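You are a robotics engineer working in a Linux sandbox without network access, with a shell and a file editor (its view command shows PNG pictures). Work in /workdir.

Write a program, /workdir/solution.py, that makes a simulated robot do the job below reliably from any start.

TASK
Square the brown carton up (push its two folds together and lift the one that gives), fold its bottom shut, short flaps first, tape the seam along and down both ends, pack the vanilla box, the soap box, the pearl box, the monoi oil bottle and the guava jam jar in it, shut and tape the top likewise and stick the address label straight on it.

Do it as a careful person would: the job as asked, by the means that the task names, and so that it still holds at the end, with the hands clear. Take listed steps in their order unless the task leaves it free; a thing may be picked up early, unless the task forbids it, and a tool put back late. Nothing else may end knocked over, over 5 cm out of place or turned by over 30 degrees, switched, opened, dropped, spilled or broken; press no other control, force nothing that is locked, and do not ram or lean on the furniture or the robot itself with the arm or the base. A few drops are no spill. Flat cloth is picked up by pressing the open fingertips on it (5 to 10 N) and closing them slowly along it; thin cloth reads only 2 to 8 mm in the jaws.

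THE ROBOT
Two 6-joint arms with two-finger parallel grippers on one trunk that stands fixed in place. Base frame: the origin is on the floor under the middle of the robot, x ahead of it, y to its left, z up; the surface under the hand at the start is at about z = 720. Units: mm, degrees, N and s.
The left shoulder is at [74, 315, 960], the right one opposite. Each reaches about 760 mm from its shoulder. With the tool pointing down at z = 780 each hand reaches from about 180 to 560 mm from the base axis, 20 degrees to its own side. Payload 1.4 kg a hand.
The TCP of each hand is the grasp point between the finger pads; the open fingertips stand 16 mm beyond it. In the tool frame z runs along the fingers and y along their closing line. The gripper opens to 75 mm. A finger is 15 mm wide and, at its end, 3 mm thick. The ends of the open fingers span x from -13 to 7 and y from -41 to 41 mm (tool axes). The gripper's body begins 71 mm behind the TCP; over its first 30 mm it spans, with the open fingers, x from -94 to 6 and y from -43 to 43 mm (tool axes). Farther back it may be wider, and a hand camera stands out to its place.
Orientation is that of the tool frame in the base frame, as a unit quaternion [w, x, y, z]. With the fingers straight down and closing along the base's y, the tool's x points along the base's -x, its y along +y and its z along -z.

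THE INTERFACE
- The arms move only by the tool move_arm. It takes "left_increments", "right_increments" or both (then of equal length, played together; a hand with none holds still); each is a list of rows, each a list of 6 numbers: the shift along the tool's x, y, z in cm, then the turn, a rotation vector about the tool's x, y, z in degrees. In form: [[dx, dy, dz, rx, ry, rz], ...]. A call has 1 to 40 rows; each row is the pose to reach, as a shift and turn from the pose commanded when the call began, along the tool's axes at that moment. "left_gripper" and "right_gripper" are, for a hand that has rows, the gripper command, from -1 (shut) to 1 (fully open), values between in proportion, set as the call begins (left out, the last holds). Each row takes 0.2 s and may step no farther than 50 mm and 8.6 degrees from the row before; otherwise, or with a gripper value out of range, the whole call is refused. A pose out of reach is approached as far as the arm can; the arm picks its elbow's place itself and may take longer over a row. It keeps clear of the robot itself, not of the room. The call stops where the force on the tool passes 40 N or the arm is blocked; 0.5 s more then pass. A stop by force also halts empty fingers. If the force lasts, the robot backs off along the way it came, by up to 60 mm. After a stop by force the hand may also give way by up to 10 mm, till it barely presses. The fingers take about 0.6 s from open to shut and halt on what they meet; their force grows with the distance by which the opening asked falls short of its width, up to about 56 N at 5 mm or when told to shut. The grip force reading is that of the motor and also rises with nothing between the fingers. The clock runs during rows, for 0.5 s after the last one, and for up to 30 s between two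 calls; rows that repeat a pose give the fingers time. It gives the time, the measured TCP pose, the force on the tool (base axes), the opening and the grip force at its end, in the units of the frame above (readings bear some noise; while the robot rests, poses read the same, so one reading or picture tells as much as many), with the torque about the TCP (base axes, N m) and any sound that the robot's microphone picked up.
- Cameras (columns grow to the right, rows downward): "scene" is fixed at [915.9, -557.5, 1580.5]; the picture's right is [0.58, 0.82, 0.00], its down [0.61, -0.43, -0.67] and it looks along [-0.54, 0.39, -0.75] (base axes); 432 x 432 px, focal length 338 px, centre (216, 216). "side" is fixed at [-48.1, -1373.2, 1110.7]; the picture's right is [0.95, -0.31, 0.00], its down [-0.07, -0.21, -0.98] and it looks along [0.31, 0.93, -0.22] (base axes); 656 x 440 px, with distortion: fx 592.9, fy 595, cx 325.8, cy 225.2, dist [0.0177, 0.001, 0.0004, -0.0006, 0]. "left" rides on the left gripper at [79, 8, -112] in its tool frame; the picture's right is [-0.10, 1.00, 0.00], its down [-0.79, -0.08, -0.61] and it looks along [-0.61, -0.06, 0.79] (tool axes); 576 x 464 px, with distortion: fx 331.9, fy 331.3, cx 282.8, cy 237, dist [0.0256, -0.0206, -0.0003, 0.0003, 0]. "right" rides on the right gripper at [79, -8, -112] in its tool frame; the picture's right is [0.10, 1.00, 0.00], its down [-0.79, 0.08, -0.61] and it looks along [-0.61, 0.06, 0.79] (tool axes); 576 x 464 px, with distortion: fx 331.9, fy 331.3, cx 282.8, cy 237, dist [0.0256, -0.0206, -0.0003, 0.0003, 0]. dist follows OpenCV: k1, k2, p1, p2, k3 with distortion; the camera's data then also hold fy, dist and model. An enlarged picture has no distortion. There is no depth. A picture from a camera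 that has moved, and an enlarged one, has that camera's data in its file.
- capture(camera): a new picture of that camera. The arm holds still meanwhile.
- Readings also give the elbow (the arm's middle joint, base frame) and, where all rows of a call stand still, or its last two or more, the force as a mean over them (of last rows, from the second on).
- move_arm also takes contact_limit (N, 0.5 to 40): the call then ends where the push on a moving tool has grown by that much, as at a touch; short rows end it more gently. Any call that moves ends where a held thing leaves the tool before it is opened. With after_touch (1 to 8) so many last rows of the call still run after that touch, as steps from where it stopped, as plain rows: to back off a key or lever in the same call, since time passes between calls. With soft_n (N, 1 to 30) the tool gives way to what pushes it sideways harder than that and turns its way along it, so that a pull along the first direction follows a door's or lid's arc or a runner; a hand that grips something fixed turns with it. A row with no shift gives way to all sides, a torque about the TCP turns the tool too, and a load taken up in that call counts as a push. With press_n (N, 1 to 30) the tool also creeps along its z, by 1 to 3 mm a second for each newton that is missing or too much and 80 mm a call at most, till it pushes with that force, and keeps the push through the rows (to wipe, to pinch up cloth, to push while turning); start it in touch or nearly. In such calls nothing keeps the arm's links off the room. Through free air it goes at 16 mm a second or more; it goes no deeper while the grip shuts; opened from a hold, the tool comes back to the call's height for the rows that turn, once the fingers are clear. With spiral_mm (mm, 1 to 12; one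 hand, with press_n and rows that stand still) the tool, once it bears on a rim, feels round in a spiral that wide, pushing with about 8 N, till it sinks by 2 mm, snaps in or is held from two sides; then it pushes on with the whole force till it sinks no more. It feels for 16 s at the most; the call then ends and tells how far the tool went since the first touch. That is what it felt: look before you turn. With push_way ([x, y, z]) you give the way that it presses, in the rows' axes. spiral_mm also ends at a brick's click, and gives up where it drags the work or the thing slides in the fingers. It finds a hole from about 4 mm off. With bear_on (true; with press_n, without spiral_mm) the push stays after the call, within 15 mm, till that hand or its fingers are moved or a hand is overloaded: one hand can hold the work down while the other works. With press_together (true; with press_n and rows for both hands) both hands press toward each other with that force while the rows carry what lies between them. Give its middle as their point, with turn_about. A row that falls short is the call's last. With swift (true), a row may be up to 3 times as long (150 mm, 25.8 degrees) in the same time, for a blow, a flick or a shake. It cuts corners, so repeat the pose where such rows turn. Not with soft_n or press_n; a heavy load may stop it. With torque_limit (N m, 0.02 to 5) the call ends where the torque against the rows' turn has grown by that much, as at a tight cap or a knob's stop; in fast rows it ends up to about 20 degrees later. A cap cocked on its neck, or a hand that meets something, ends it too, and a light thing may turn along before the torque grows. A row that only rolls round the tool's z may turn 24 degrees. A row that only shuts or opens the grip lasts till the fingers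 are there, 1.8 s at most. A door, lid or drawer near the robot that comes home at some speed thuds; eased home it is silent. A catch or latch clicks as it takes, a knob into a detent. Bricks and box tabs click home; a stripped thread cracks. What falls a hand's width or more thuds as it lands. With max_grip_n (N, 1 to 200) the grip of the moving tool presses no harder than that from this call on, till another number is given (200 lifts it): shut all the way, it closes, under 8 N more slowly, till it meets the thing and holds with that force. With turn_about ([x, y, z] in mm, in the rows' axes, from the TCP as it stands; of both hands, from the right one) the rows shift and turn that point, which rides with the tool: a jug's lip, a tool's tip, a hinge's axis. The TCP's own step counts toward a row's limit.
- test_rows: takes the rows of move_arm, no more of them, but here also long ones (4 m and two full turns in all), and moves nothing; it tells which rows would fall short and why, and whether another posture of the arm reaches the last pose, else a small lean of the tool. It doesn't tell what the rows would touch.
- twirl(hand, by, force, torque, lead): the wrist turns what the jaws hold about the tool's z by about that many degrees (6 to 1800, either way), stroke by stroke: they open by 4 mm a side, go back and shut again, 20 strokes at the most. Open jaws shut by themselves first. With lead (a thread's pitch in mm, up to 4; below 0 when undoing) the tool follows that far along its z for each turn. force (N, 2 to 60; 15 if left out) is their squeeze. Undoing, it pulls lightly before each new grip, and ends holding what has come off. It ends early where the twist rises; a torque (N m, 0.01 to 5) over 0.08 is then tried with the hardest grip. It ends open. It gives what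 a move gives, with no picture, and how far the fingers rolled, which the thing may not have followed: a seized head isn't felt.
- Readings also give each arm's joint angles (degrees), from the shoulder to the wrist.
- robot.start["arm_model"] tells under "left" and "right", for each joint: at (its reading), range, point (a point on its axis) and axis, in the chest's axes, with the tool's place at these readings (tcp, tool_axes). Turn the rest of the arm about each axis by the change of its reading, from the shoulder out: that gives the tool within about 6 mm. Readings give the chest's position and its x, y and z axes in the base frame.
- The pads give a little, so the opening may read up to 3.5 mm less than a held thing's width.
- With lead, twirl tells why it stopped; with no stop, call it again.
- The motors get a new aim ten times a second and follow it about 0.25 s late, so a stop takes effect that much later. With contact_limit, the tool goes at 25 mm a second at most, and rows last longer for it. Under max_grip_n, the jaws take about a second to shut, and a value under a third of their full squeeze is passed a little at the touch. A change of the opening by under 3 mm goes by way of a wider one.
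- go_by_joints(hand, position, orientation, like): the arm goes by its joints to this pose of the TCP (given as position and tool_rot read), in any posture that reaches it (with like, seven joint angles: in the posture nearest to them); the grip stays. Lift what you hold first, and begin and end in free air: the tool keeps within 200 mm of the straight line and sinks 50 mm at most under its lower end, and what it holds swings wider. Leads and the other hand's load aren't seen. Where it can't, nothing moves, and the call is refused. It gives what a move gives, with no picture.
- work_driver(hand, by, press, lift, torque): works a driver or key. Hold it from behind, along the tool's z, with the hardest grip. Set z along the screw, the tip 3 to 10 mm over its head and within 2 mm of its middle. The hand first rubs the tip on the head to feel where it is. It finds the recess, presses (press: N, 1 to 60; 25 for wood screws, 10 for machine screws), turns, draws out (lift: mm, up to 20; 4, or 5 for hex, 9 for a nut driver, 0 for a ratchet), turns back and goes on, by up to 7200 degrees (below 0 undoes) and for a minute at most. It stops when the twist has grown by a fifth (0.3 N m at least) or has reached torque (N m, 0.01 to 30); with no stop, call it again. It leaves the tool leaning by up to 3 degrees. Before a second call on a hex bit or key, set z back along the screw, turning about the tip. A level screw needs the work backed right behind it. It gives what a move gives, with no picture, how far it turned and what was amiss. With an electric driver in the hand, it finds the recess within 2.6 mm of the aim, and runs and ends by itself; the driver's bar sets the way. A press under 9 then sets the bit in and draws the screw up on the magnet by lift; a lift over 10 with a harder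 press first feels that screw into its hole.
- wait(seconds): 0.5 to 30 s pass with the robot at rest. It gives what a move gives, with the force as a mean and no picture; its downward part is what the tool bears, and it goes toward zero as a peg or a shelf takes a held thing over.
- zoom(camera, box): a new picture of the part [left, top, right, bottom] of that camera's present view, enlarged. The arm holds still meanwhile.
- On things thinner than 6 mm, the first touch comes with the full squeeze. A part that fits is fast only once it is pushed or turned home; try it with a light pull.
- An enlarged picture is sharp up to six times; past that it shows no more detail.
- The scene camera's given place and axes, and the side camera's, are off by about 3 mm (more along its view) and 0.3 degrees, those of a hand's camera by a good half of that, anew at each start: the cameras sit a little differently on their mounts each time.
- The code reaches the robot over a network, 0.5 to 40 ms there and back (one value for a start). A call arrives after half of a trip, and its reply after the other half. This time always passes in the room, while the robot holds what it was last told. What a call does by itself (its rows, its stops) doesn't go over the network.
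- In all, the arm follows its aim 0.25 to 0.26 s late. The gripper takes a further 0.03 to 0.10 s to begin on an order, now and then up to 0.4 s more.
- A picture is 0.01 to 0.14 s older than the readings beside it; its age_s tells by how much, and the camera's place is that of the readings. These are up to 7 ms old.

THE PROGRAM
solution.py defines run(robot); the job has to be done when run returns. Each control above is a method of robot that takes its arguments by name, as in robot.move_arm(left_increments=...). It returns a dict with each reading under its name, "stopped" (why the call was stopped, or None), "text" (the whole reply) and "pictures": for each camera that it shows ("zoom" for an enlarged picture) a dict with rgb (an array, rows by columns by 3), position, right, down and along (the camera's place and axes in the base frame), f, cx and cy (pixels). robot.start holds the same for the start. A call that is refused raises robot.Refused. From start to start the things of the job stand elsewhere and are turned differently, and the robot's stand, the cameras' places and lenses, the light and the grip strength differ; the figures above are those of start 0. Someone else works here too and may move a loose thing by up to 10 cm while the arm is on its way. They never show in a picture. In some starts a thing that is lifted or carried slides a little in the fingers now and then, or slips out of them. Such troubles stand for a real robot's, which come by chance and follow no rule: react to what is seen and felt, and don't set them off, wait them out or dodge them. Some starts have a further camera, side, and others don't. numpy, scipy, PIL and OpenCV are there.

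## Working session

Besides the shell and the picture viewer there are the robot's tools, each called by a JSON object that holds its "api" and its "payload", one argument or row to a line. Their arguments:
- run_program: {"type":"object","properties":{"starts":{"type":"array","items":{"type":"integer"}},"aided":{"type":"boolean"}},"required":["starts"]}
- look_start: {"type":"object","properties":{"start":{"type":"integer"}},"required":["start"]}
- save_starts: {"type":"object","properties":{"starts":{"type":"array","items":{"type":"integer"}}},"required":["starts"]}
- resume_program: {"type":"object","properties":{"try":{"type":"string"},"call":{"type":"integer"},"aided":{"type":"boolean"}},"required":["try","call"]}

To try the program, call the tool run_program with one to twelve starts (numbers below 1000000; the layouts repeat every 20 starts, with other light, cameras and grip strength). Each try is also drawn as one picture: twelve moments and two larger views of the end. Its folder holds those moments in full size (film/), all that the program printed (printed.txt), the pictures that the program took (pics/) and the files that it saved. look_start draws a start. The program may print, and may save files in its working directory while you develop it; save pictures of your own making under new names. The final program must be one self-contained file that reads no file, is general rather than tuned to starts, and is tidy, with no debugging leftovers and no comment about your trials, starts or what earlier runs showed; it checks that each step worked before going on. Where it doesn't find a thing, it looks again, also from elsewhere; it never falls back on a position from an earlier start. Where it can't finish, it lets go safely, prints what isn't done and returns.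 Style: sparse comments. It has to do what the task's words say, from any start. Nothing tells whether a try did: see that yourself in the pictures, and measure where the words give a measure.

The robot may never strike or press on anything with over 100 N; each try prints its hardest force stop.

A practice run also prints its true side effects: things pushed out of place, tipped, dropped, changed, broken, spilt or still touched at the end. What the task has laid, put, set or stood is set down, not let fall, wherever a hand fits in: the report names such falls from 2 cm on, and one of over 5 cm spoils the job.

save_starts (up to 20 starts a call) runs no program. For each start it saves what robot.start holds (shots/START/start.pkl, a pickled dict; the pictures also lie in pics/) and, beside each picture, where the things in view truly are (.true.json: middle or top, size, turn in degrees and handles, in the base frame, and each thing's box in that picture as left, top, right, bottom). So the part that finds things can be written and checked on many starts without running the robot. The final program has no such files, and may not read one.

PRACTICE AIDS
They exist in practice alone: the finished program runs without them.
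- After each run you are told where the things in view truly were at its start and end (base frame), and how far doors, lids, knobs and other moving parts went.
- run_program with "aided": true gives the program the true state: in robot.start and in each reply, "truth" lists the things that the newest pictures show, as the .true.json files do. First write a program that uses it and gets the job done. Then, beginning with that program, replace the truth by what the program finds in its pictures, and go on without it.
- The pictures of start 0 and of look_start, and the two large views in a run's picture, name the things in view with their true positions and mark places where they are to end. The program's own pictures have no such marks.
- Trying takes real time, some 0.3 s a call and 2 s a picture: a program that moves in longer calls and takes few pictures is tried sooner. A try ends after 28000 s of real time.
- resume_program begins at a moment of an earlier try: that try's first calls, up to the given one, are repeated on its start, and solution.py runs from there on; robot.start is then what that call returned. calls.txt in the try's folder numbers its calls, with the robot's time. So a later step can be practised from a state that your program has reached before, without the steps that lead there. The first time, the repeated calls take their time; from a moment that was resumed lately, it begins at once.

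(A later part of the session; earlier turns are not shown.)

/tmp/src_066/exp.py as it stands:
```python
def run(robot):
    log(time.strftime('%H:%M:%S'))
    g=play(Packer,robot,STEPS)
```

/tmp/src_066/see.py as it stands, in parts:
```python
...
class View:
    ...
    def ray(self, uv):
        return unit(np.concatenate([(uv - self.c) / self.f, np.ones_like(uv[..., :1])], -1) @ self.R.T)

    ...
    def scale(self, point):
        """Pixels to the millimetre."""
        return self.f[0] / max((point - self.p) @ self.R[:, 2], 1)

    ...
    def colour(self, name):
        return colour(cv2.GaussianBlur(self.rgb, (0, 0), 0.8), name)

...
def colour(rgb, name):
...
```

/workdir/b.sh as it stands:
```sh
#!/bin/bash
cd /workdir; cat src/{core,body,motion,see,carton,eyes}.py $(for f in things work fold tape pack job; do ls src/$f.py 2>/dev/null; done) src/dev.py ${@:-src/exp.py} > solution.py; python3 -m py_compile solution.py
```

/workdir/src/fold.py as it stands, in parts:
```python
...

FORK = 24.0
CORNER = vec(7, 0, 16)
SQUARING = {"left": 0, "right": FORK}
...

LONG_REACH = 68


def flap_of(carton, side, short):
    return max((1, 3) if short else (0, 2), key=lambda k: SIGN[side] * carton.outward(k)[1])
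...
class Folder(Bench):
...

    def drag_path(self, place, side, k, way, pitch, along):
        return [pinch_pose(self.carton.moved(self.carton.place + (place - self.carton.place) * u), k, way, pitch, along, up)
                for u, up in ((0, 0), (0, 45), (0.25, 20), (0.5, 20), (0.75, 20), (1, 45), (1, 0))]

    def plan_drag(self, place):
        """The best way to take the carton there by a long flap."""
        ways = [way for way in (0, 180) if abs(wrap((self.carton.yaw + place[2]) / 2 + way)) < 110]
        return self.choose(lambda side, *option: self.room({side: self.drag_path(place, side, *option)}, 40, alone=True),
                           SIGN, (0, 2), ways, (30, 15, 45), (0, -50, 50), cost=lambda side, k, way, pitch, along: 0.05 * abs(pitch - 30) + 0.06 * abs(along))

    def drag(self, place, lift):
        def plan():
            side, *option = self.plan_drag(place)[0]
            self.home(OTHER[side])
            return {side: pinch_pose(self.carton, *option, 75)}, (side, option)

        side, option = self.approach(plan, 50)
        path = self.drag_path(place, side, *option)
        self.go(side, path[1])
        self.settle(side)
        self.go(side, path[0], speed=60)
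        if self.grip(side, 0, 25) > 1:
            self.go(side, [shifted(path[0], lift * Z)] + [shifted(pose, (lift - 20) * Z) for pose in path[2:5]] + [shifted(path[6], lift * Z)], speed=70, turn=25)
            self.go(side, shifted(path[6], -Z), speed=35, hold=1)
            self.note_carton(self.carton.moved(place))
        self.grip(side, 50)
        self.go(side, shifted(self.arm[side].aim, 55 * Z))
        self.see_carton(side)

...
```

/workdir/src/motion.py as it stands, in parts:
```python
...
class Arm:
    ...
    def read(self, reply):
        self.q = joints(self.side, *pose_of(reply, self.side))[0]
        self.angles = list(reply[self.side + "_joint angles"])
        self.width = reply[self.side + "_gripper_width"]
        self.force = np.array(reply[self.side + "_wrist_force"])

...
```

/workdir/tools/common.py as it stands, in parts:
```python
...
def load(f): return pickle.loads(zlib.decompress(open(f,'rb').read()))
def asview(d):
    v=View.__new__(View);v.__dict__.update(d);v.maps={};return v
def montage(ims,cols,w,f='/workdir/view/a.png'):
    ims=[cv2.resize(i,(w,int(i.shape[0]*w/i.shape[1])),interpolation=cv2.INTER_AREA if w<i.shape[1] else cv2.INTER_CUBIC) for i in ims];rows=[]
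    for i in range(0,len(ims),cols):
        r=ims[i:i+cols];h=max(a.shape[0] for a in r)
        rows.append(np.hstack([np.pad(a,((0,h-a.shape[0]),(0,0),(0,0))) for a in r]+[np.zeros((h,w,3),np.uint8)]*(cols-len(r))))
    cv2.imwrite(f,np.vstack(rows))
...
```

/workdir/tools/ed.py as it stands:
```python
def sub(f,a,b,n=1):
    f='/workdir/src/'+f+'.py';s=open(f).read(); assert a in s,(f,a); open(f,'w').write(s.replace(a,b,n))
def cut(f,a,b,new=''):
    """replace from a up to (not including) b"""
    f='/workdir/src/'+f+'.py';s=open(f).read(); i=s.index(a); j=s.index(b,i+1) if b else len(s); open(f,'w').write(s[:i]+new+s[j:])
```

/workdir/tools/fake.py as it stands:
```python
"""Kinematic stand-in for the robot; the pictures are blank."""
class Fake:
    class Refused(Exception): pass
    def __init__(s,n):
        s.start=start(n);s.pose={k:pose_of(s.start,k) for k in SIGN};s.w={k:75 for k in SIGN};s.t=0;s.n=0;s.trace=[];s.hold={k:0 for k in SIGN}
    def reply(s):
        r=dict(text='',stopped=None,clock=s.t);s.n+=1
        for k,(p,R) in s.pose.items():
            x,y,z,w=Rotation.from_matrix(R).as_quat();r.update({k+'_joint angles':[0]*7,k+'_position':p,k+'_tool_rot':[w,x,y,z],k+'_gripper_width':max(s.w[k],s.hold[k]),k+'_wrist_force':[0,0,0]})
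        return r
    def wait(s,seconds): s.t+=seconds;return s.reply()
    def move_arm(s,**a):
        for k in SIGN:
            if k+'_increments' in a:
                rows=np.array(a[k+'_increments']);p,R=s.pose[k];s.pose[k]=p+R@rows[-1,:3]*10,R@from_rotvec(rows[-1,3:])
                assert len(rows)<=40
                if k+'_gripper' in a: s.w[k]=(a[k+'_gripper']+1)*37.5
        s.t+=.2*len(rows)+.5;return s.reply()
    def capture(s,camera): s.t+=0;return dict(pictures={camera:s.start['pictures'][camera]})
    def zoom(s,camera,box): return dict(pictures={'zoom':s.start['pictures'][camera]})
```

```bash
cd /workdir && cat src/core.py src/body.py src/carton.py; sed -n '1,73p;112,212p' src/see.py
```

```text
"""Squares, folds, tapes, packs, closes and labels a carton with two soft arms."""
import itertools
import re

import cv2
import numpy as np
from scipy.ndimage import gaussian_filter1d, map_coordinates
from scipy.spatial.transform import Rotation

X, Y, Z = np.eye(3)
TABLE = 720.0
SIGN = {"left": 1.0, "right": -1.0}
OTHER = {"left": "right", "right": "left"}


class Trouble(Exception):
    pass


class Slipped(Trouble):
    pass


# Geometry. A pose is (point, axes); most functions also take stacks of them.

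def vec(*a):
    return np.array(a, float)


def unit(v):
    return v / (np.linalg.norm(v, axis=-1, keepdims=True) + 1e-12)


def wrap(degrees, period=360):
    return (degrees + period / 2) % period - period / 2


def heading(v):
    return np.degrees(np.arctan2(v[1], v[0]))


def spin(k, degrees):
    a = np.radians(degrees)
    i, j = (k + 1) % 3, (k + 2) % 3
    R = np.zeros(np.shape(a) + (3, 3))
    R[..., k, k] = 1
    R[..., i, i] = R[..., j, j] = np.cos(a)
    R[..., j, i] = np.sin(a)
    R[..., i, j] = -R[..., j, i]
    return R


def rx(degrees):
    return spin(0, degrees)


def ry(degrees):
    return spin(1, degrees)


def rz(degrees):
    return spin(2, degrees)


def rotvec(R):
    return np.degrees(Rotation.from_matrix(R).as_rotvec())


def from_rotvec(v):
    return Rotation.from_rotvec(np.radians(v)).as_matrix()


def down(yaw=0.0, pitch=0.0):
    """Fingers down, then pitched forward and turned about the vertical."""
    return rz(yaw) @ ry(180 - pitch)


def leaning(way, lean):
    """The turn that swings fingers which point down toward the heading way."""
    return rz(way) @ ry(-lean) @ rz(-way)


TIP = vec(-3, 0, 16)


def tip(p, R, at=TIP):
    """The pose that puts this point of the tool at p."""
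    return p - R @ at, R


def touching(p, R, normal):
    """The pose in which the shut fingertips touch, at p, a face with this normal."""
    return tip(p, R, TIP - vec(10, 3, 0) * np.tanh(6 * normal @ R))


def shifted(pose, by):
    return pose[0] + by, pose[1]


def backed(pose, by):
    return pose[0] - by * pose[1][:, 2], pose[1]


def relative(pose, other):
    """The other pose, in the axes of the first."""
    return pose[1].T @ (other[0] - pose[0]), pose[1].T @ other[1]


def carrying(hold, p, R, at=0 * X):
    """The pose of the tool that gives a held thing the axes R and puts its point at on p."""
    return tip(p, R @ hold[1].T, hold[0] + hold[1] @ at)


def between(a, b, u):
    return a[0] + (b[0] - a[0]) * u, from_rotvec(rotvec(b[1] @ a[1].T) * u) @ a[1]


def apart(a, b):
    return np.linalg.norm(a[0] - b[0]), np.linalg.norm(rotvec(b[1] @ a[1].T))


def stack(poses):
    return np.array([p for p, _ in poses]), np.array([R for _, R in poses])


def pose_of(reply, side):
    w, x, y, z = reply[side + "_tool_rot"]
    return np.array(reply[side + "_position"], float), Rotation.from_quat([x, y, z, w]).as_matrix()


# The arms

LIMITS = np.array([[-148, 173], [-88, 118], [2, 175], [-88, 88], [2, 178], [-118, 118]], float)
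WRIST = vec(44, 0, 166.3)
MOUNT = np.array([[0, 0, 1], [0, 1, 0], [-1, 0, 0]], float)


def base(side):
    return vec(60, 300 * SIGN[side], 960)


def joints(side, p, R):
    """Joint angles for a TCP pose, and how much farther the arm could stretch."""
    s = SIGN[side]
    w = p - R @ WRIST - base(side)
    yaw = np.degrees(np.arctan2(w[..., 1], w[..., 0]))
    Ra = rz(-yaw) @ R
    swing = np.degrees(np.arcsin(np.clip(Ra[..., 1, 2], -1, 1)))
    pitch = wrap(np.degrees(np.arctan2(-Ra[..., 2, 2], Ra[..., 0, 2])) - 90) + 90
    Rw = rz(-swing) @ ry(-pitch) @ Ra
    roll = np.degrees(np.arctan2(Rw[..., 2, 1], Rw[..., 1, 1]))
    r = np.hypot(w[..., 0], w[..., 1]) - 20 - 74 * np.cos(np.radians(pitch))
    h = w[..., 2] + 74 * np.sin(np.radians(pitch))
    a, b, d = 264.0, np.hypot(245, 60), np.hypot(r, h)
    spare = a + b - 1 - d
    d = np.clip(d, 20, a + b - 1e-6)
    shoulder = np.degrees(np.arctan2(r, h) - np.arccos(np.clip((a * a + d * d - b * b) / (2 * a * d), -1, 1)))
    elbow = 180 - np.degrees(np.arccos(np.clip((a * a + b * b - d * d) / (2 * a * b), -1, 1)) - np.arctan2(60, 245))
    q = np.stack([-s * yaw, shoulder, elbow, pitch - shoulder - elbow + 90, 90 + s * swing, -s * roll], -1)
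    return q, spare


def forward(side, q):
    """TCP pose at these joint angles, and the points along the arm."""
    s = SIGN[side]
    R = rz(-s * q[..., 0])
    points = [base(side) + R @ vec(20, 0, 0)]
    for angle, link in ((q[..., 1], vec(0, 0, 264)), (q[..., 2] - 90, vec(245, 0, 60)), (q[..., 3], vec(74, 0, 0))):
        R = R @ ry(angle)
        points.append(points[-1] + R @ link)
    R = R @ rz(s * (q[..., 4] - 90)) @ rx(-s * q[..., 5]) @ MOUNT
    return points[-1] + R @ WRIST, R, points


def jacobian(side, q):
    """Columns: shift (mm) and turn (degrees) of the TCP for one degree of each joint."""
    s = SIGN[side]
    p, R, pts = forward(side, q)
    bend = rz(-s * q[0]) @ Y
    axes = np.array([-s * Z, bend, bend, bend, s * np.cross(unit(pts[3] - pts[2]), bend), -s * R[:, 2]])
    origins = np.array([base(side), pts[0], pts[1], pts[2], pts[3], pts[3]])
    return np.hstack([np.cross(axes, p - origins) * np.pi / 180, axes]).T


# Shapes for keeping clear: balls (x, y, z, radius) for the robot, blocks (centre, axes, half size) for the rest

def beads(a, b, r, r2=None):
    r2 = r if r2 is None else r2
    n = int(np.linalg.norm(np.subtract(b, a)) / (0.55 * (r + r2))) + 2
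    return np.linspace(np.r_[a, r], np.r_[b, r2], n)


PALM = np.vstack([beads((x, -29, -85), (x, 29, -85), 15) for x in (-80, -55, -30, -8)]
                 + [beads((-44, 0, -115), (-44, 0, -170), 31), beads((10, 0, -92), (70, 0, -115), 9), [[85, 0, -122, 21]]])
FINGER = np.vstack([beads((3, 2, 12), (-3, 14, -58), 4, 13), beads((-10, 2, 12), (-50, 8, -35), 4, 9),
                    beads((-50, 8, -35), (-85, 14, -58), 9, 13), beads((-15, 6, -15), (-40, 14, -58), 7, 13)])


def hand_balls(width):
    finger = FINGER + [0, width / 2, 0, 0]
    return np.vstack([PALM, finger, finger * [1, -1, 1, 1]])


def placed(balls, p, R):
    centres = np.einsum("...ij,nj->...ni", R, balls[:, :3]) + p[..., None, :]
    return np.concatenate([centres, np.broadcast_to(balls[:, 3:], centres.shape[:-1] + (1,))], -1)


def link_balls(side, q):
    _, _, (shoulder, elbow, wrist, swivel) = forward(side, q)
    bend = rz(-SIGN[side] * q[..., 0]) @ Y
    knee = elbow + rz(-SIGN[side] * q[..., 0]) @ ry(q[..., 1] + q[..., 2] - 90) @ Z * 60
    motor = swivel + 62 * np.cross(unit(swivel - wrist), bend)
    rods = []
    for a, b, r, n in ((shoulder, elbow, 48, 6), (knee, wrist, 44, 7), (wrist, motor, 38, 4), (swivel, motor, 36, 2)):
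        centres = a[..., None, :] + np.linspace(0, 1, n)[:, None] * (b - a)[..., None, :]
        rods.append(np.concatenate([centres, np.full(centres.shape[:-1] + (1,), r)], -1))
    return np.concatenate(rods, -2)


def gap(a, b):
    """The least gap between two sets of balls, for each pose of a stack."""
    p, q = a[..., :3], b[..., :3]
    square = (p * p).sum(-1)[..., :, None] + (q * q).sum(-1)[..., None, :] - 2 * p @ np.swapaxes(q, -1, -2)
    return (np.sqrt(np.maximum(square, 0)) - a[..., :, None, 3] - b[..., None, :, 3]).min((-1, -2))


def block_gap(balls, blocks):
    """The least gap between balls and blocks, for each pose of a stack."""
    centre, R, half = (np.array(part) for part in zip(*blocks))
    points = balls[..., :3].reshape(-1, 3)
    x, y, z = (abs(points @ R[:, :, k].T - (centre * R[:, :, k]).sum(1)) - half[:, k] for k in range(3))
    d = np.sqrt(sum(np.maximum(v, 0) ** 2 for v in (x, y, z))) + np.minimum(np.maximum(np.maximum(x, y), z), 0)
    return (d.min(1).reshape(balls.shape[:-1]) - balls[..., 3]).min(-1)


CORNERS = np.array(list(itertools.product((-1, 1), repeat=3)), float)


def corners(block):
    centre, R, half = block
    return centre + (CORNERS * half) @ R.T


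def block_balls(block, r):
    """Balls that fill a block."""
    centre, R, half = block
    r = min(r, half.min())
    grid = np.array(list(itertools.product(*(np.linspace(r - h, h - r, int(1.4 * (h - r) / r + 1.9)) for h in half))))
    return np.column_stack([centre + grid @ R.T, np.full(len(grid), r * 1.15)])


# The carton

LENGTH, WIDTH, HEIGHT, FLAP, CARD = 240.0, 170.0, 111.0, 85.5, 3.5
HALF_A, HALF_B, LID = 121.7, 87.0, 57.5
LYING = np.array([[0, 0, 1], [1, 0, 0], [0, 1, 0]], float)


class Carton:
    """Its place (x, y, turn), the way it stands, the angle of its walls and those of its flaps.

    Lying, the place is that of the wall on the table. Standing, the turn is that of the seam. The walls are
    numbered right, far, left, near; flaps[0] are at the upper (or far) end, flaps[1] at the other.
    """

    def __init__(self, place, stance="lying", walls=2.0):
        self.place, self.stance, self.walls = np.array(place, float), stance, walls
        self.flaps = np.zeros((2, 4))

    @property
    def yaw(self):
        return self.place[2]

    @property
    def centre(self):
        return vec(*self.place[:2], TABLE + {"lying": WIDTH / 2 + CARD, "legs": HEIGHT / 2 + FLAP, "upright": LID}[self.stance])

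    @property
    def shutting(self):
        """Whether both long flaps are far enough down to hide the short ones."""
        return self.flaps[0, ::2].min() > 42

    def at(self, a=0.0, b=0.0, c=0.0):
        return self.centre + rz(self.yaw) @ vec(a, b, c)

    def floor(self, a, b, height):
        return self.at(a, b, TABLE + height - self.centre[2])

    def top(self, a, b, height):
        return self.at(a, b, LID + height)

    def covers(self, point):
        return (abs((point - self.centre) @ rz(self.yaw))[:2] < (HALF_A, HALF_B)).all()

    def outward(self, k):
        return rz(self.yaw + 90 * (k - 1)) @ X

    def on_flap(self, k, angle, reach, along=0.0):
        """A point in an upper flap folded by this angle, so far from its crease, and its outer normal."""
        out, t = self.outward(k), np.radians(angle)
        half, high = (HALF_A, HEIGHT / 2 - CARD) if k % 2 else (HALF_B, HEIGHT / 2)
        point = self.centre + half * out + high * Z + reach * (np.cos(t) * Z - np.sin(t) * out) + along * np.cross(Z, out)
        return point, np.cos(t) * out + np.sin(t) * Z

    def facing(self, yaw):
        """The same standing carton, with its seam reckoned the way nearer to yaw."""
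        half_turns = round((yaw - self.yaw) / 180)
        return self.moved(self.place + 180 * half_turns * Z, flaps=np.roll(self.flaps, 2 * half_turns, 1))

    def moved(self, place=None, **changes):
        twin = Carton(self.place if place is None else place, self.stance, self.walls)
        twin.flaps = self.flaps.copy()
        twin.__dict__.update(changes)
        return twin

    def blocks(self):
        """The four walls, then the flaps of each end."""
        slant = rz(180 - self.walls) @ X * WIDTH
        corner = vec(-LENGTH / 2, -WIDTH / 2, 0) if self.stance == "lying" else -(LENGTH * X + slant) / 2
        ring = corner + np.array([0 * X, LENGTH * X, LENGTH * X + slant, slant])
        walls, flaps = [], ([], [])
        for k in range(4):
            edge = ring[(k + 1) % 4] - ring[k]
            R = rz(heading(edge))
            middle, half, high = ring[k] + edge / 2 - R[:, 1] * CARD / 2, np.linalg.norm(edge) / 2, HEIGHT / 2 - CARD * (k % 2)
            walls.append((middle, R, vec(half, CARD / 2, high)))
            for end, up in enumerate((1, -1)):
                Rf = R @ rx(-up * self.flaps[end, k])
                flaps[end].append((middle + up * (high * Z + Rf[:, 2] * FLAP / 2), Rf, vec(half - CARD, CARD / 2, FLAP / 2)))
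        R = rz(self.yaw) @ (LYING if self.stance == "lying" else np.eye(3))
        return [(self.centre + R @ c, R @ Rb, half) for c, Rb, half in walls + flaps[0] + flaps[1]]

    def bulk(self, body=False):
        """One block round all of it, or round all but its upper flaps."""
        blocks = self.blocks()
        points = np.vstack([corners(block) for block in (blocks[:4] + blocks[8:] if body else blocks)]) @ rz(self.yaw)
        return rz(self.yaw) @ (points.min(0) + points.max(0)) / 2, rz(self.yaw), np.ptp(points, axis=0) / 2


def rough_carton(views, carton, span):
    """The place at which the carton's panels best cover what has its colour, and its outline lies on the rim of that."""
    home = carton.moved((0, 0, 0))
    grid = np.array(list(itertools.product((-1, -0.35, 0.35, 1), (0,), (-1, 1))))
    points = np.vstack([c + (grid * (half - 5)) @ R.T for c, R, half in home.blocks()])
    hull = corners(home.bulk(carton.stance != "lying"))
    maps = [cv2.GaussianBlur((1.4 * v.colour("card") - 0.4 - 0.6 * v.colour("table")) * v.clear, (0, 0), 1.5) for v in views]
    reach = max(2, round(9 * views[0].scale(carton.centre)))

    def score(places):
        moved = stood(points, places)
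        away = ((places - carton.place) / np.multiply(span, 2)) ** 2
        rim = contrast(views[0], "card", stood(hull, places), reach)[0]
        return np.mean([v.at(m, moved).mean(1) for v, m in zip(views, maps)], 0) + 1.5 * rim - 0.1 * away.sum(1)

    return carton.moved(climb(score, carton.place, span, (12, 12, 6), 3)[0])


def support(views, carton, only=None, within=3.0):
    """How many edge points of these panels the pictures bear out, less those that they don't."""
    blocks, total = carton.blocks(), 0
    for view in views:
        pixels = np.clip(within * view.scale(carton.centre), 1.5, 7)
        edges = Edges(view, blocks, only, 16).match(pixels + 0.9)
        total += ((edges.weight * np.exp(-(edges.offset / pixels) ** 2) - np.where(edges.outer, 0.4, 0.15)) * np.where(edges.outer, 1, 1.6)).sum()
    return total


def scan_angles(views, carton):
    """Tries all angles of the walls of a lying carton, or of each upper flap of a standing one."""
    if carton.stance == "lying":
        return max((carton.moved(walls=angle) for angle in np.arange(2.0, 120, 4)), key=lambda c: support(views, c, within=6))
    for k in (0, 2) if carton.shutting else (0, 2, 1, 3):
        tries = [carton.moved() for _ in range(22 + 5 * (k % 2))]
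        for n, twin in enumerate(tries):
            twin.flaps[0, k] = 5 * n - 15
        carton = max([carton] + tries, key=lambda c: support(views, c, range(4, 8), 5) + (c is carton))
    return carton


def fit_carton(views, carton, loose, reaches=(16, 9, 5, 3)):
    """Fits its place and its angles to the edges; loose is how far the walls, the upper and the lower flaps may be off.

    Also gives the share of its outline that was found, and how uncertain its place is.
    """
    x = origin = np.r_[carton.place, carton.walls, carton.flaps[0], np.full(4, 90 * (carton.stance == "upright"))]
    spread = np.r_[20, 20, 8, loose[0], np.repeat(loose[1:], 4)]
    spread[5:8:2] = 1 if carton.shutting else spread[5]
    only = range(8) if carton.stance == "upright" else None

    def shape(x):
        return carton.moved(x[:3], walls=x[3], flaps=x[4:].reshape(2, 4))

    for reach in reaches:
        blocks = shape(x).blocks()
        edges = [Edges(v, blocks, only).match(max(2.5, reach * v.scale(carton.centre))) for v in views]
        unit_mm = [1 / max(v.scale(carton.centre), 0.6) for v in views]

        def miss(x):
            blocks = shape(x).blocks()
            return np.concatenate([e.miss(blocks) * mm for e, mm in zip(edges, unit_mm)])

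        x, H = solve(miss, np.concatenate([e.weight for e in edges]), x, origin, spread, max(reach / 3, 1.2), 2)
    blocks = shape(x).blocks()
    edges = [Edges(v, blocks, only).match(5) for v in views]
    hits = np.concatenate([e.hits(max(2, 3.5 * e.view.scale(carton.centre)))[e.outer] for e in edges])
    doubt = np.sqrt(np.diag(np.linalg.inv(H + np.diag(spread ** -2.0)))[:3]) * [1, 1, 2]
    return shape(x), hits.sum() / max(len(hits), 1), doubt.max()


# Seeing

def band(x, low, high, soft):
    return np.clip(np.minimum(x - low, high - x) / soft + 0.5, 0, 1)


COLOURS = {  # hue, saturation, value
    "table": ((95, 195), (0.11, 0.7), (0.1, 0.85)),
    "card": ((19, 49), (0.25, 0.8), (0.1, 0.93)),
    "tape": ((12, 36), (0.58, 2), (0.15, 2)),
    "orange": ((10, 38), (0.38, 2), (0.1, 2)),
    "blue": ((203, 238), (0.42, 2), (0.16, 2)),
    "pink": ((290, 372), (0.1, 0.65), (0.3, 2)),
    "yellow": ((38, 68), (0.35, 2), (0.3, 2)),
    "gold": ((26, 66), (0.3, 2), (0.15, 2)),
    "warm": ((340, 430), (0.4, 2), (0.08, 2)),
    "red": ((345, 378), (0.55, 2), (0.14, 2)),
    "white": ((-99, 999), (-1, 0.24), (0.6, 2)),
    "dark": ((-99, 999), (-1, 2), (-1, 0.2)),
}


class View:
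    """A picture without distortion, with its camera's place and a mask of what the robot hides."""

    def __init__(self, picture, name):
        self.name = name
        self.rgb = np.ascontiguousarray(picture["rgb"][..., :3])
        self.f = vec(picture["f"], picture.get("fy", picture["f"]))
        self.c = vec(picture["cx"], picture["cy"]) - 0.5
        if picture.get("dist") is not None:
            K = np.array([[self.f[0], 0, self.c[0]], [0, self.f[1], self.c[1]], [0, 0, 1]])
            self.rgb = cv2.undistort(self.rgb, K, np.array(picture["dist"], float))
        self.p = np.array(picture["position"], float)
        self.R = Rotation.from_matrix(np.column_stack([picture[k] for k in ("right", "down", "along")])).as_matrix()
        self.size = vec(*self.rgb.shape[1::-1])
        self.clear = np.zeros(self.rgb.shape[:2], np.uint8)
        self.clear[4:-4, 4:-4] = 1
        self.maps = {}

    def project(self, points, pose=None):
        p, R = pose or (self.p, self.R)
        d = (points - p) @ R
        return d[..., :2] / np.maximum(d[..., 2:], 1) * self.f + self.c

    def ray(self, uv):
        return unit(np.concatenate([(uv - self.c) / self.f, np.ones_like(uv[..., :1])], -1) @ self.R.T)

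    def on_level(self, uv, z):
        ray = self.ray(np.asarray(uv, float))
        return self.p + ray * (z - self.p[2]) / np.minimum(ray[..., 2:], -0.02)

    def scale(self, point):
        """Pixels to the millimetre."""
        return self.f[0] / max((point - self.p) @ self.R[:, 2], 1)

    def outline(self, points):
        return cv2.convexHull(np.int32(np.clip(self.project(points), -3000, 3000)))

    def hide(self, points, rim=0):
        if ((points - self.p) @ self.R[:, 2]).max() > 5:
            cv2.fillConvexPoly(self.clear, self.outline(points), 0)
            if rim:
                cv2.polylines(self.clear, [self.outline(points)], True, 0, 2 * rim)

    def hide_balls(self, balls):
        depth = (balls[:, :3] - self.p) @ self.R[:, 2]
        for uv, r, d in zip(self.project(balls[:, :3]), balls[:, 3] + 9, depth):
            if d > r and abs(uv).max() < 3000:
                cv2.circle(self.clear, (int(uv[0]), int(uv[1])), int(1.1 * self.f[0] * r / d), 0, -1)



def cast(blocks, origin, rays):
    """Distance along each ray to the first block, and the normal there."""
    centre, R, half = (np.array(part) for part in zip(*blocks))
    o = np.einsum("bi,bij->bj", origin - centre, R)
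    d = np.einsum("ni,bij->nbj", rays, R) + 1e-9
    near, far = (-np.sign(d) * half - o) / d, (np.sign(d) * half - o) / d
    t = np.where((near.max(-1) < far.min(-1)) & (near.max(-1) > 0), near.max(-1), 1e5)
    rows, first = np.arange(len(rays)), t.argmin(1)
    face = near[rows, first].argmax(-1)
    return t[rows, first], R[first, :, face] * -np.sign(d[rows, first, face])[:, None]


class Edges:
    """Points on the edges of some blocks that a view shows, and where the picture has them."""

    def __init__(self, view, blocks, only=None, spacing=11):
        self.view = view
        index, local, along, outward = [], [], [], []
        for n, (centre, R, half) in enumerate(blocks):
            eye = (view.p - centre) @ R
            for k, si, sj in itertools.product(range(3), (-1, 1), (-1, 1)) if only is None or n in only else ():
                i, j = (k + 1) % 3, (k + 2) % 3
                if half[k] > 10 and (si * eye[i] > half[i]) != (sj * eye[j] > half[j]):
                    points = np.zeros((int(2 * half[k] / spacing), 3))
                    points[:, i], points[:, j], points[:, k] = si * half[i], sj * half[j], np.linspace(6 - half[k], half[k] - 6, len(points))
                    local.append(points)
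                    index += [n] * len(points)
                    along += [R[:, k]] * len(points)
                    outward += [si * R[:, i] + sj * R[:, j]] * len(points)
        self.index, self.local, along = np.array(index), np.vstack(local), np.array(along)
        points = self.points(blocks)
        distance = np.linalg.norm(points - view.p, axis=1)
        out = unit(np.cross(along, points - view.p))
        out *= np.sign((out * outward).sum(1))[:, None]
        rays = [unit(points + k * out - view.p) for k in (-5, 0.4, 5)]
        (t0, n0), (t1, _), (t2, n2) = (cast(blocks, view.p, r) for r in rays)
        outer = (t2 > 1e4) & (t1 > 1e4)
        crease = (t0 < 1e4) & (t2 < 1e4) & (((n0 * n2).sum(1) < 0.8) | (abs(((rays[2] * t2[:, None] - rays[0] * t0[:, None]) * n0).sum(1)) > 7))
        uv = view.project(points)
        tangent = view.project(points + along) - uv
        normal = unit(np.column_stack([-tangent[:, 1], tangent[:, 0]]))
        normal *= np.sign(((view.project(points + out) - uv) * normal).sum(1))[:, None]
        keep = (t1 > distance - 4) & (outer | crease) & (view.at(view.clear, points) > 0) & ((points - view.p) @ view.R[:, 2] > 40)
        self.index, self.local, self.uv, self.normal, self.outer = (a[keep] for a in (self.index, self.local, uv, normal, outer))
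        self.step = np.linalg.norm(tangent[keep], axis=1)

    def points(self, blocks):
        centre, R = stack([block[:2] for block in blocks])
        return centre[self.index] + np.einsum("nij,nj->ni", R[self.index], self.local)

    def match(self, reach):
        """Looks along each normal for the step from cardboard to something else, or between two faces."""
        self.weight = self.found = self.offset = np.zeros(len(self.uv))
        if not len(self.uv):
            return self
        s = np.arange(-int(reach) - 5, int(reach) + 6, dtype=float)
        line = self.uv[:, None] + s[:, None] * self.normal[:, None]
        beside = (self.normal[:, ::-1] * [1, -1] * self.step[:, None])[:, None]
        rgb = np.mean([cv2.remap(self.view.rgb, np.float32(line + k * beside), None, cv2.INTER_LINEAR) for k in (-4, -2, 0, 2, 4)], 0)
        clear = cv2.remap(self.view.clear, np.float32(line), None, cv2.INTER_NEAREST)
        slope = np.linalg.norm(gaussian_filter1d(rgb, 0.9, axis=1, order=1), axis=2)[:, 4:-4]
        contrast = slope / (gaussian_filter1d(rgb.max(2), 2, axis=1)[:, 4:-4] + 25)
        card = colour(rgb, "card")
        inside, outside = (card[:, :-8] + card[:, 2:-6]) / 2, (card[:, 8:] + card[:, 6:-2]) / 2
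        kind = np.where(self.outer[:, None], inside * (1 - 0.85 * outside), 0.5 * np.maximum(inside, outside) * (reach < 8))
        peak = (slope >= np.roll(slope, 1, 1)) & (slope > np.roll(slope, -1, 1))
        strength = (contrast ** 2 / (contrast ** 2 + 0.04 ** 2) * kind * peak * clear[:, :-8] * clear[:, 8:])[:, 1:-1]
        rows, k = np.arange(len(strength)), (strength * np.exp(-(s[5:-5] / reach) ** 2)).argmax(1)
        a, b, c = (slope[rows, k + i] for i in range(3))
        self.offset = s[k + 5] + np.clip(0.5 * (a - c) / (a - 2 * b + c - 1e-9), -0.5, 0.5)
        self.weight = strength[rows, k]
        self.found = (self.uv * self.normal).sum(1) + self.offset
        return self

    def miss(self, blocks, pose=None):
        return (self.view.project(self.points(blocks), pose) * self.normal).sum(1) - self.found

    def hits(self, within):
        return (self.weight > 0.15) & (abs(self.offset) < within)


def solve(miss, weight, x, origin, spread, soft, rounds=3):
    """Robust least squares with a prior; gives the parameters and their information matrix."""
    x = np.array(x, float)
    for _ in range(rounds):
        r = miss(x)
        J = np.column_stack([(miss(x + 0.02 * e) - r) / 0.02 for e in np.eye(len(x))])
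        w = weight / (soft ** 2 + r ** 2)
        H = J.T @ (w[:, None] * J)
        x -= np.linalg.solve(H + np.diag(spread ** -2.0), J.T @ (w * r) + (x - origin) / spread ** 2)
    return x, H


def nudged(pose, by):
    return pose[0] + by[:3], from_rotvec(by[3:]) @ pose[1]


def difference(a, b):
    return np.r_[a[0] - b[0], rotvec(a[1] @ b[1].T)]
```

```bash
cd /workdir; cat > tools/unused.py <<'EOF'
import re,ast,sys,collections
src=''.join(open(f'/workdir/src/{f}.py').read() for f in 'core body motion see carton eyes things work fold tape pack job'.split())
tree=ast.parse(src)
names=[]
for n in ast.walk(tree):
    if isinstance(n,(ast.FunctionDef,ast.ClassDef)): names.append(n.name)
    if isinstance(n,ast.Attribute) and isinstance(n.ctx,ast.Store): names.append(n.attr)
for n in tree.body:
    if isinstance(n,ast.Assign):
        for t in n.targets: names+= [x.id for x in ast.walk(t) if isinstance(x,ast.Name)]
    if isinstance(n,(ast.Import,ast.ImportFrom)): names+=[a.asname or a.name for a in n.names]
cnt=collections.Counter(re.findall(r'\w+',src))
print('unused:',sorted({n for n in names if cnt[n]<2}))
for n in ast.walk(tree):
    if isinstance(n,ast.FunctionDef):
        used={x.id for x in ast.walk(n) if isinstance(x,ast.Name) and isinstance(x.ctx,ast.Load)}
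        st={x.id for x in ast.walk(n) if isinstance(x,ast.Name) and isinstance(x.ctx,ast.Store)}|{a.arg for a in n.args.args}
        u=[x for x in st-used if x not in('_','self')]
        if u: print(n.name,u)
L=src.split('\n'); print(len(L),'lines; >140:',sum(len(l)>140 for l in L),'>120:',sum(len(l)>120 for l in L),max(map(len,L)))
EOF
python3 tools/unused.py; which black ruff autopep8 yapf flake8 pyflakes
```

```text
unused: ['map_coordinates', 'on_level']
drag_path ['side']
2534 lines; >140: 22 >120: 120 173
which: no black in (/usr/local/sbin:/usr/local/bin:/usr/sbin:/usr/bin:/sbin:/bin)
which: no ruff in (/usr/local/sbin:/usr/local/bin:/usr/sbin:/usr/bin:/sbin:/bin)
which: no autopep8 in (/usr/local/sbin:/usr/local/bin:/usr/sbin:/usr/bin:/sbin:/bin)
which: no yapf in (/usr/local/sbin:/usr/local/bin:/usr/sbin:/usr/bin:/sbin:/bin)
which: no flake8 in (/usr/local/sbin:/usr/local/bin:/usr/sbin:/usr/bin:/sbin:/bin)
which: no pyflakes in (/usr/local/sbin:/usr/local/bin:/usr/sbin:/usr/bin:/sbin:/bin)
```

```bash
cd /workdir && ls runs | head -12; ls runs/00[1-4]*/pics | head -60 | tr '\n' ' '; ls view | head -30
```

```text
002_start10
003_start0
004_start0
004_start1
004_start5
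005_start0
006_start0
006_start1
006_start5
007_start19
007_start4
008_start0
V0.pkl
a.png
b.png
poses0.pkl
t20a.txt
t20b.txt
```

```bash
cd /workdir && cat > tools/t55.py <<'EOF'
exec(open('/workdir/tools/common.py').read())
best=[]
for run in ('078_start81','078_start95','078_start86','078_start84'):
    for f in sorted(glob.glob(f'/workdir/runs/{run}/v*.pkz')):
        d=load(f);v=asview(d[0]);T=d[1]
        n=[k for k in T if 'poster' in k or 'sheet' in k or 'instr' in k or 'card' in k]
        w=(v.colour('white')*v.clear).mean()
        best.append((w,run,f))
best.sort(reverse=True)
ims=[]
for w,run,f in best[:40]:
    v=asview(load(f)[0])
    if v.name!='scene': ims.append(cv2.rotate(v.rgb[:,:,::-1].copy(),cv2.ROTATE_180))
montage(ims[:6],3,640)
EOF
python3 tools/t55.py
```

```text
(no output)
```

View /workdir/view/a.png

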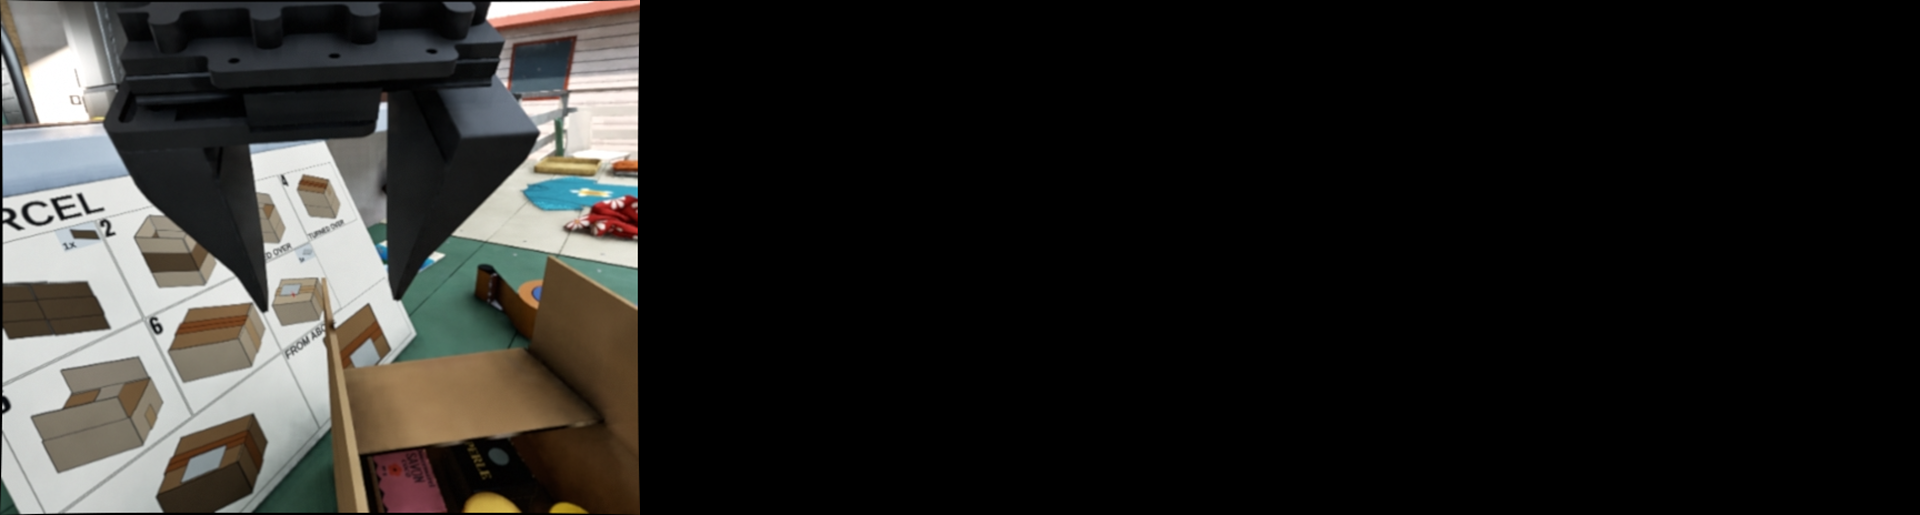

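```bash
cd /workdir && cp -r src src_bak_0810 && cat > /tmp/e.py <<'EOF'
exec(open('tools/ed.py').read())
sub('core','import gaussian_filter1d, map_coordinates','import gaussian_filter1d')
cut('see','    def ray(self, uv):','    def scale(self','')
sub('fold','''

LONG_REACH = 68
''','')
sub('fold','FORK = 24.0\n','FORK, LONG_REACH = 24.0, 68.0\n')
sub('fold','def drag_path(self, place, side, k,','def drag_path(self, place, k,')
sub('fold','self.drag_path(place, side, *option)}','self.drag_path(place, *option)}')
sub('fold','path = self.drag_path(place, side, *option)','path = self.drag_path(place, *option)')
EOF
python3 /tmp/e.py; grep -n "\.ray(\|on_level" src/*.py; python3 tools/unused.py; awk 'length>132{print FILENAME":"FNR": "$0}' src/{core,body,motion,see,carton,eyes,things,work,fold,tape,pack,job}.py
```

```text
unused: []
2524 lines; >140: 22 >120: 119 173
src/motion.py:10: BODY = ((25, 0, 828), (138, 426, 30)), ((0, 0, 1200), (40, 40, 400)), ((60, 300, 920), (50, 50, 70)), ((60, -300, 920), (50, 50, 70))
src/motion.py:206:                 orders[side].append(self.arm[side].order(*between(path[k], path[k + 1], (t - times[k]) / (times[k + 1] - times[k]))))
src/motion.py:243:         return block_gap(balls, [block for name, blocks in self.blocks.items() if name not in skip for block in blocks] + list(also))
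src/motion.py:251:         balls = {side: self.arm[side].balls(pose, each(width, side), held if side == list(paths)[-1] else NOTHING) for side, pose in poses.items()}
src/motion.py:264:         return min(block_gap(arm.balls(commands, 0)[:, 6:], self.blocks["robot"]).min() + 3, (MOST_LEAD + 26 - arm.lead(pose, push)) / 2)
src/see.py:131:                     points[:, i], points[:, j], points[:, k] = si * half[i], sj * half[j], np.linspace(6 - half[k], half[k] - 6, len(points))
src/see.py:144:         crease = (t0 < 1e4) & (t2 < 1e4) & (((n0 * n2).sum(1) < 0.8) | (abs(((rays[2] * t2[:, None] - rays[0] * t0[:, None]) * n0).sum(1)) > 7))
src/see.py:165:         rgb = np.mean([cv2.remap(self.view.rgb, np.float32(line + k * beside), None, cv2.INTER_LINEAR) for k in (-4, -2, 0, 2, 4)], 0)
src/carton.py:115:         total += ((edges.weight * np.exp(-(edges.offset / pixels) ** 2) - np.where(edges.outer, 0.4, 0.15)) * np.where(edges.outer, 1, 1.6)).sum()
src/eyes.py:6:                          (-60, 14, -35), (-100, 0, -55), (-100, 28, -62)], float), corners((vec(-44, 0, -80), np.eye(3), vec(54, 46, 20))))
src/eyes.py:36:                 for shape in (HAND_SHAPES[0] + arm.width / 2 * Y, (HAND_SHAPES[0] + arm.width / 2 * Y) * [1, -1, 1], HAND_SHAPES[1]):
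src/things.py:52:     "monoi oil bottle": Kind([("yellow", drum(13.5, 61, 78)), ("yellow", drum(13.5, 78, 78)), ("other", np.vstack([drum(18, 3, 48), drum(13.5, 78, 78)]))],
src/things.py:54:     "guava jam jar": Kind([("gold", drum(19, 48, 66)), ("warm", np.vstack([drum(23, 4, 38), drum(19, 66, 66)])), ("red", drum(23, 4, 40))],
src/things.py:59:                      [HANDLE, ((86, 86, 58), (37.5, 8.5, 29)), ((70, 60, 54), (120, -33, 27))], 360, 4.2, (20, 0, 29), must_show=[1]),
src/things.py:111:     filled = np.max([v.at(image, inner).mean(1) - 0.75 * v.at(image, outer).mean(1) for v in views for image in [v.soft(shade, 2).prod(-1)]], 0)
src/fold.py:35:         self.stance, self.yaw, self.half, self.heights, self.ahead, self.force, self.pairs = stance, yaw, half, heights, ahead, force, pairs
src/fold.py:49:                 + [self.hand(side, end, grip, min(last + up, max(high, last + up * (gap > 0))), 1, gap) for up, gap in ((24, 0), (self.drop, 0), (self.drop, 20), (30, 50))])
src/fold.py:89:         stops = [stop_pose(c, along, left_pitch, *at) for c, at in ((carton, (5, 60)), (carton, (5, 0)), (carton, ()), (there, (0, 14)))]
src/fold.py:90:         forks = [fork_pose(c, along, right_pitch, *at) for c, at in ((carton, (carton.walls, 8, 60)), (carton, (carton.walls, 8)), (carton, (88,)), (there, (88,)))]
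src/fold.py:97:                            (110,) if carton.walls < 5 else (0, 55, 110), cost=lambda a, l, r, shift: 0.04 * (abs(a) + l + r) + 0.01 * shift)
src/fold.py:214:             return self.choose(lambda grip: self.room({side: turn.path(side, self.carton.place, place, grip)}, grip[0], alone=True), grips, enough=25)
src/fold.py:216:         plans = max(([best(side, grips) for side, grips in zip(SIGN, pair)] for pair in turn.pairs), key=lambda plans: min(room for _, room in plans))
src/fold.py:239:             moved = self.move(**{side: [shifted(path[k], trim[side] * (squeeze > 0) + up * Z) for up in ups] for side, path in paths.items()}, **options)
src/fold.py:326:                     press(**{side: ([max(angle - k, rest(side)) for k in (10, 0)], 64, 4.5 * (angle > rest(side) + 10)) for side in SIGN})
src/fold.py:334:             self.move(**{side: [flap_pose(self.carton, side, True, options[side], angle, 55, gap) for angle, gap in ((95, 8), (70, 25), (40, 55))]
src/fold.py:350:                            SIGN, (0, 2), ways, (30, 15, 45), (0, -50, 50), cost=lambda side, k, way, pitch, along: 0.05 * abs(pitch - 30) + 0.06 * abs(along))
src/fold.py:364:             self.go(side, [shifted(path[0], lift * Z)] + [shifted(pose, (lift - 20) * Z) for pose in path[2:5]] + [shifted(path[6], lift * Z)], speed=70, turn=25)
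src/fold.py:382:         return place(*self.choose(score, parts, (0, -30, 30), (0, -50, 50), enough=8, cost=lambda part, dx, dy: 6 * (1 - part) + 0.2 * np.hypot(dx, dy) * part ** 2)[0])
src/fold.py:392:             if all(part > min(room, enough) * (0.75 - 0.1 * attempt) - 1 for part in suits(self.carton)) or offset(self.carton.place, vec(*goal)) < 8:
src/tape.py:49:     """How much of the seam (0) or of the wall at one end (-1, 1) is redder along its middle than beside it; None if it is not seen."""
src/tape.py:73:         plans = [self.choose(lambda twist: score(rows, twist), twists, enough=22, cost=lambda twist: 0.6 * abs(twist[0]) + abs(twist[1]))
src/tape.py:143:             self.move(**{first: self.arm[first].aim, second: [flap_pose(self.carton, second, False, options[second], angle(second), *at)
src/tape.py:231:                       [shifted(roller_pose(self.carton, gun.hold, twists, *row), -rise * Z) for row in rows], speed=50, turn=20, hold=1)
src/tape.py:253:         self.go("left", [straddle_pose(self.carton, *straddle, 20), shifted(straddle_pose(self.carton, *straddle, 50), rz(self.carton.yaw) @ vec(-30, 130, 0))])
src/pack.py:45:     return [pose(a + 1.2 * tilt, 0, 215, tilt), pose(a + tilt, 0.2 * b, 145, 0.7 * tilt), pose(a + 0.5 * tilt, 0.8 * b, 78, 0.3 * tilt),
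src/pack.py:82:         return self.choose(score, place[2] + np.arange(0, 360, period) if period else heading(place - base(side)) + vec(0, 25, -25, 50, -50, 75, -75))
src/pack.py:88:             return self.room({side: slot_path(carton, name, pitch, along, turn, tilt)}, SLOTS[name][2] + 8, alone=True, also=panels) + 8
src/pack.py:120:         next(score(*self.choose(score, self.edge + vec(45, 80, 120, 160, 200, 250), SIGN[side] * vec(330, 280, 380, 430, 230, 480, 530, 180), (0, 30, -30))[0]))
src/pack.py:212:         return self.choose(lambda *option: self.room({"left": lefts, "right": [dab_pose(carton, *option, h) for h in (0, 0)]}, {"left": 10, "right": 0}) - 10,
src/pack.py:218:             yield self.room({"left": [grasp, hover(grasp), shifted(grasp, 120 * Z)]}, 34, ("label", "table", "carton"), True, [carton.bulk()])
src/pack.py:276:         option = self.choose(lambda *option: self.room({"right": [pose(option, height, along) for height in (0, 45) for along in (-48, 48)]}, alone=True),
```

```bash
cd /workdir && ./b.sh && timeout 500 python3 tools/t20.py '[3]' 2>&1 | tail -5 | cut -c1-300
```

```text
   pack_all 490,60,-30 cpu7 pack(46,0):-53 restage vani415,-330,-5 drag485,10,-100:27 drag490,60,-30:65 pack(34,-6):-4 restage pear415,280,-3 pack(9,0):-1 restage mono415,280,-3
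   to_short 465,0,-90 cpu0 drag465,0,-90:77
   to_taping 480,-140,0 cpu20 drag502,-70,-45:72 drag480,-140,0:56
   seal 482,-140,0 cpu4 beside(-70,46):0 GAP tape 31 CGAP roll 24
   t829 calls 421 cpu 57
```

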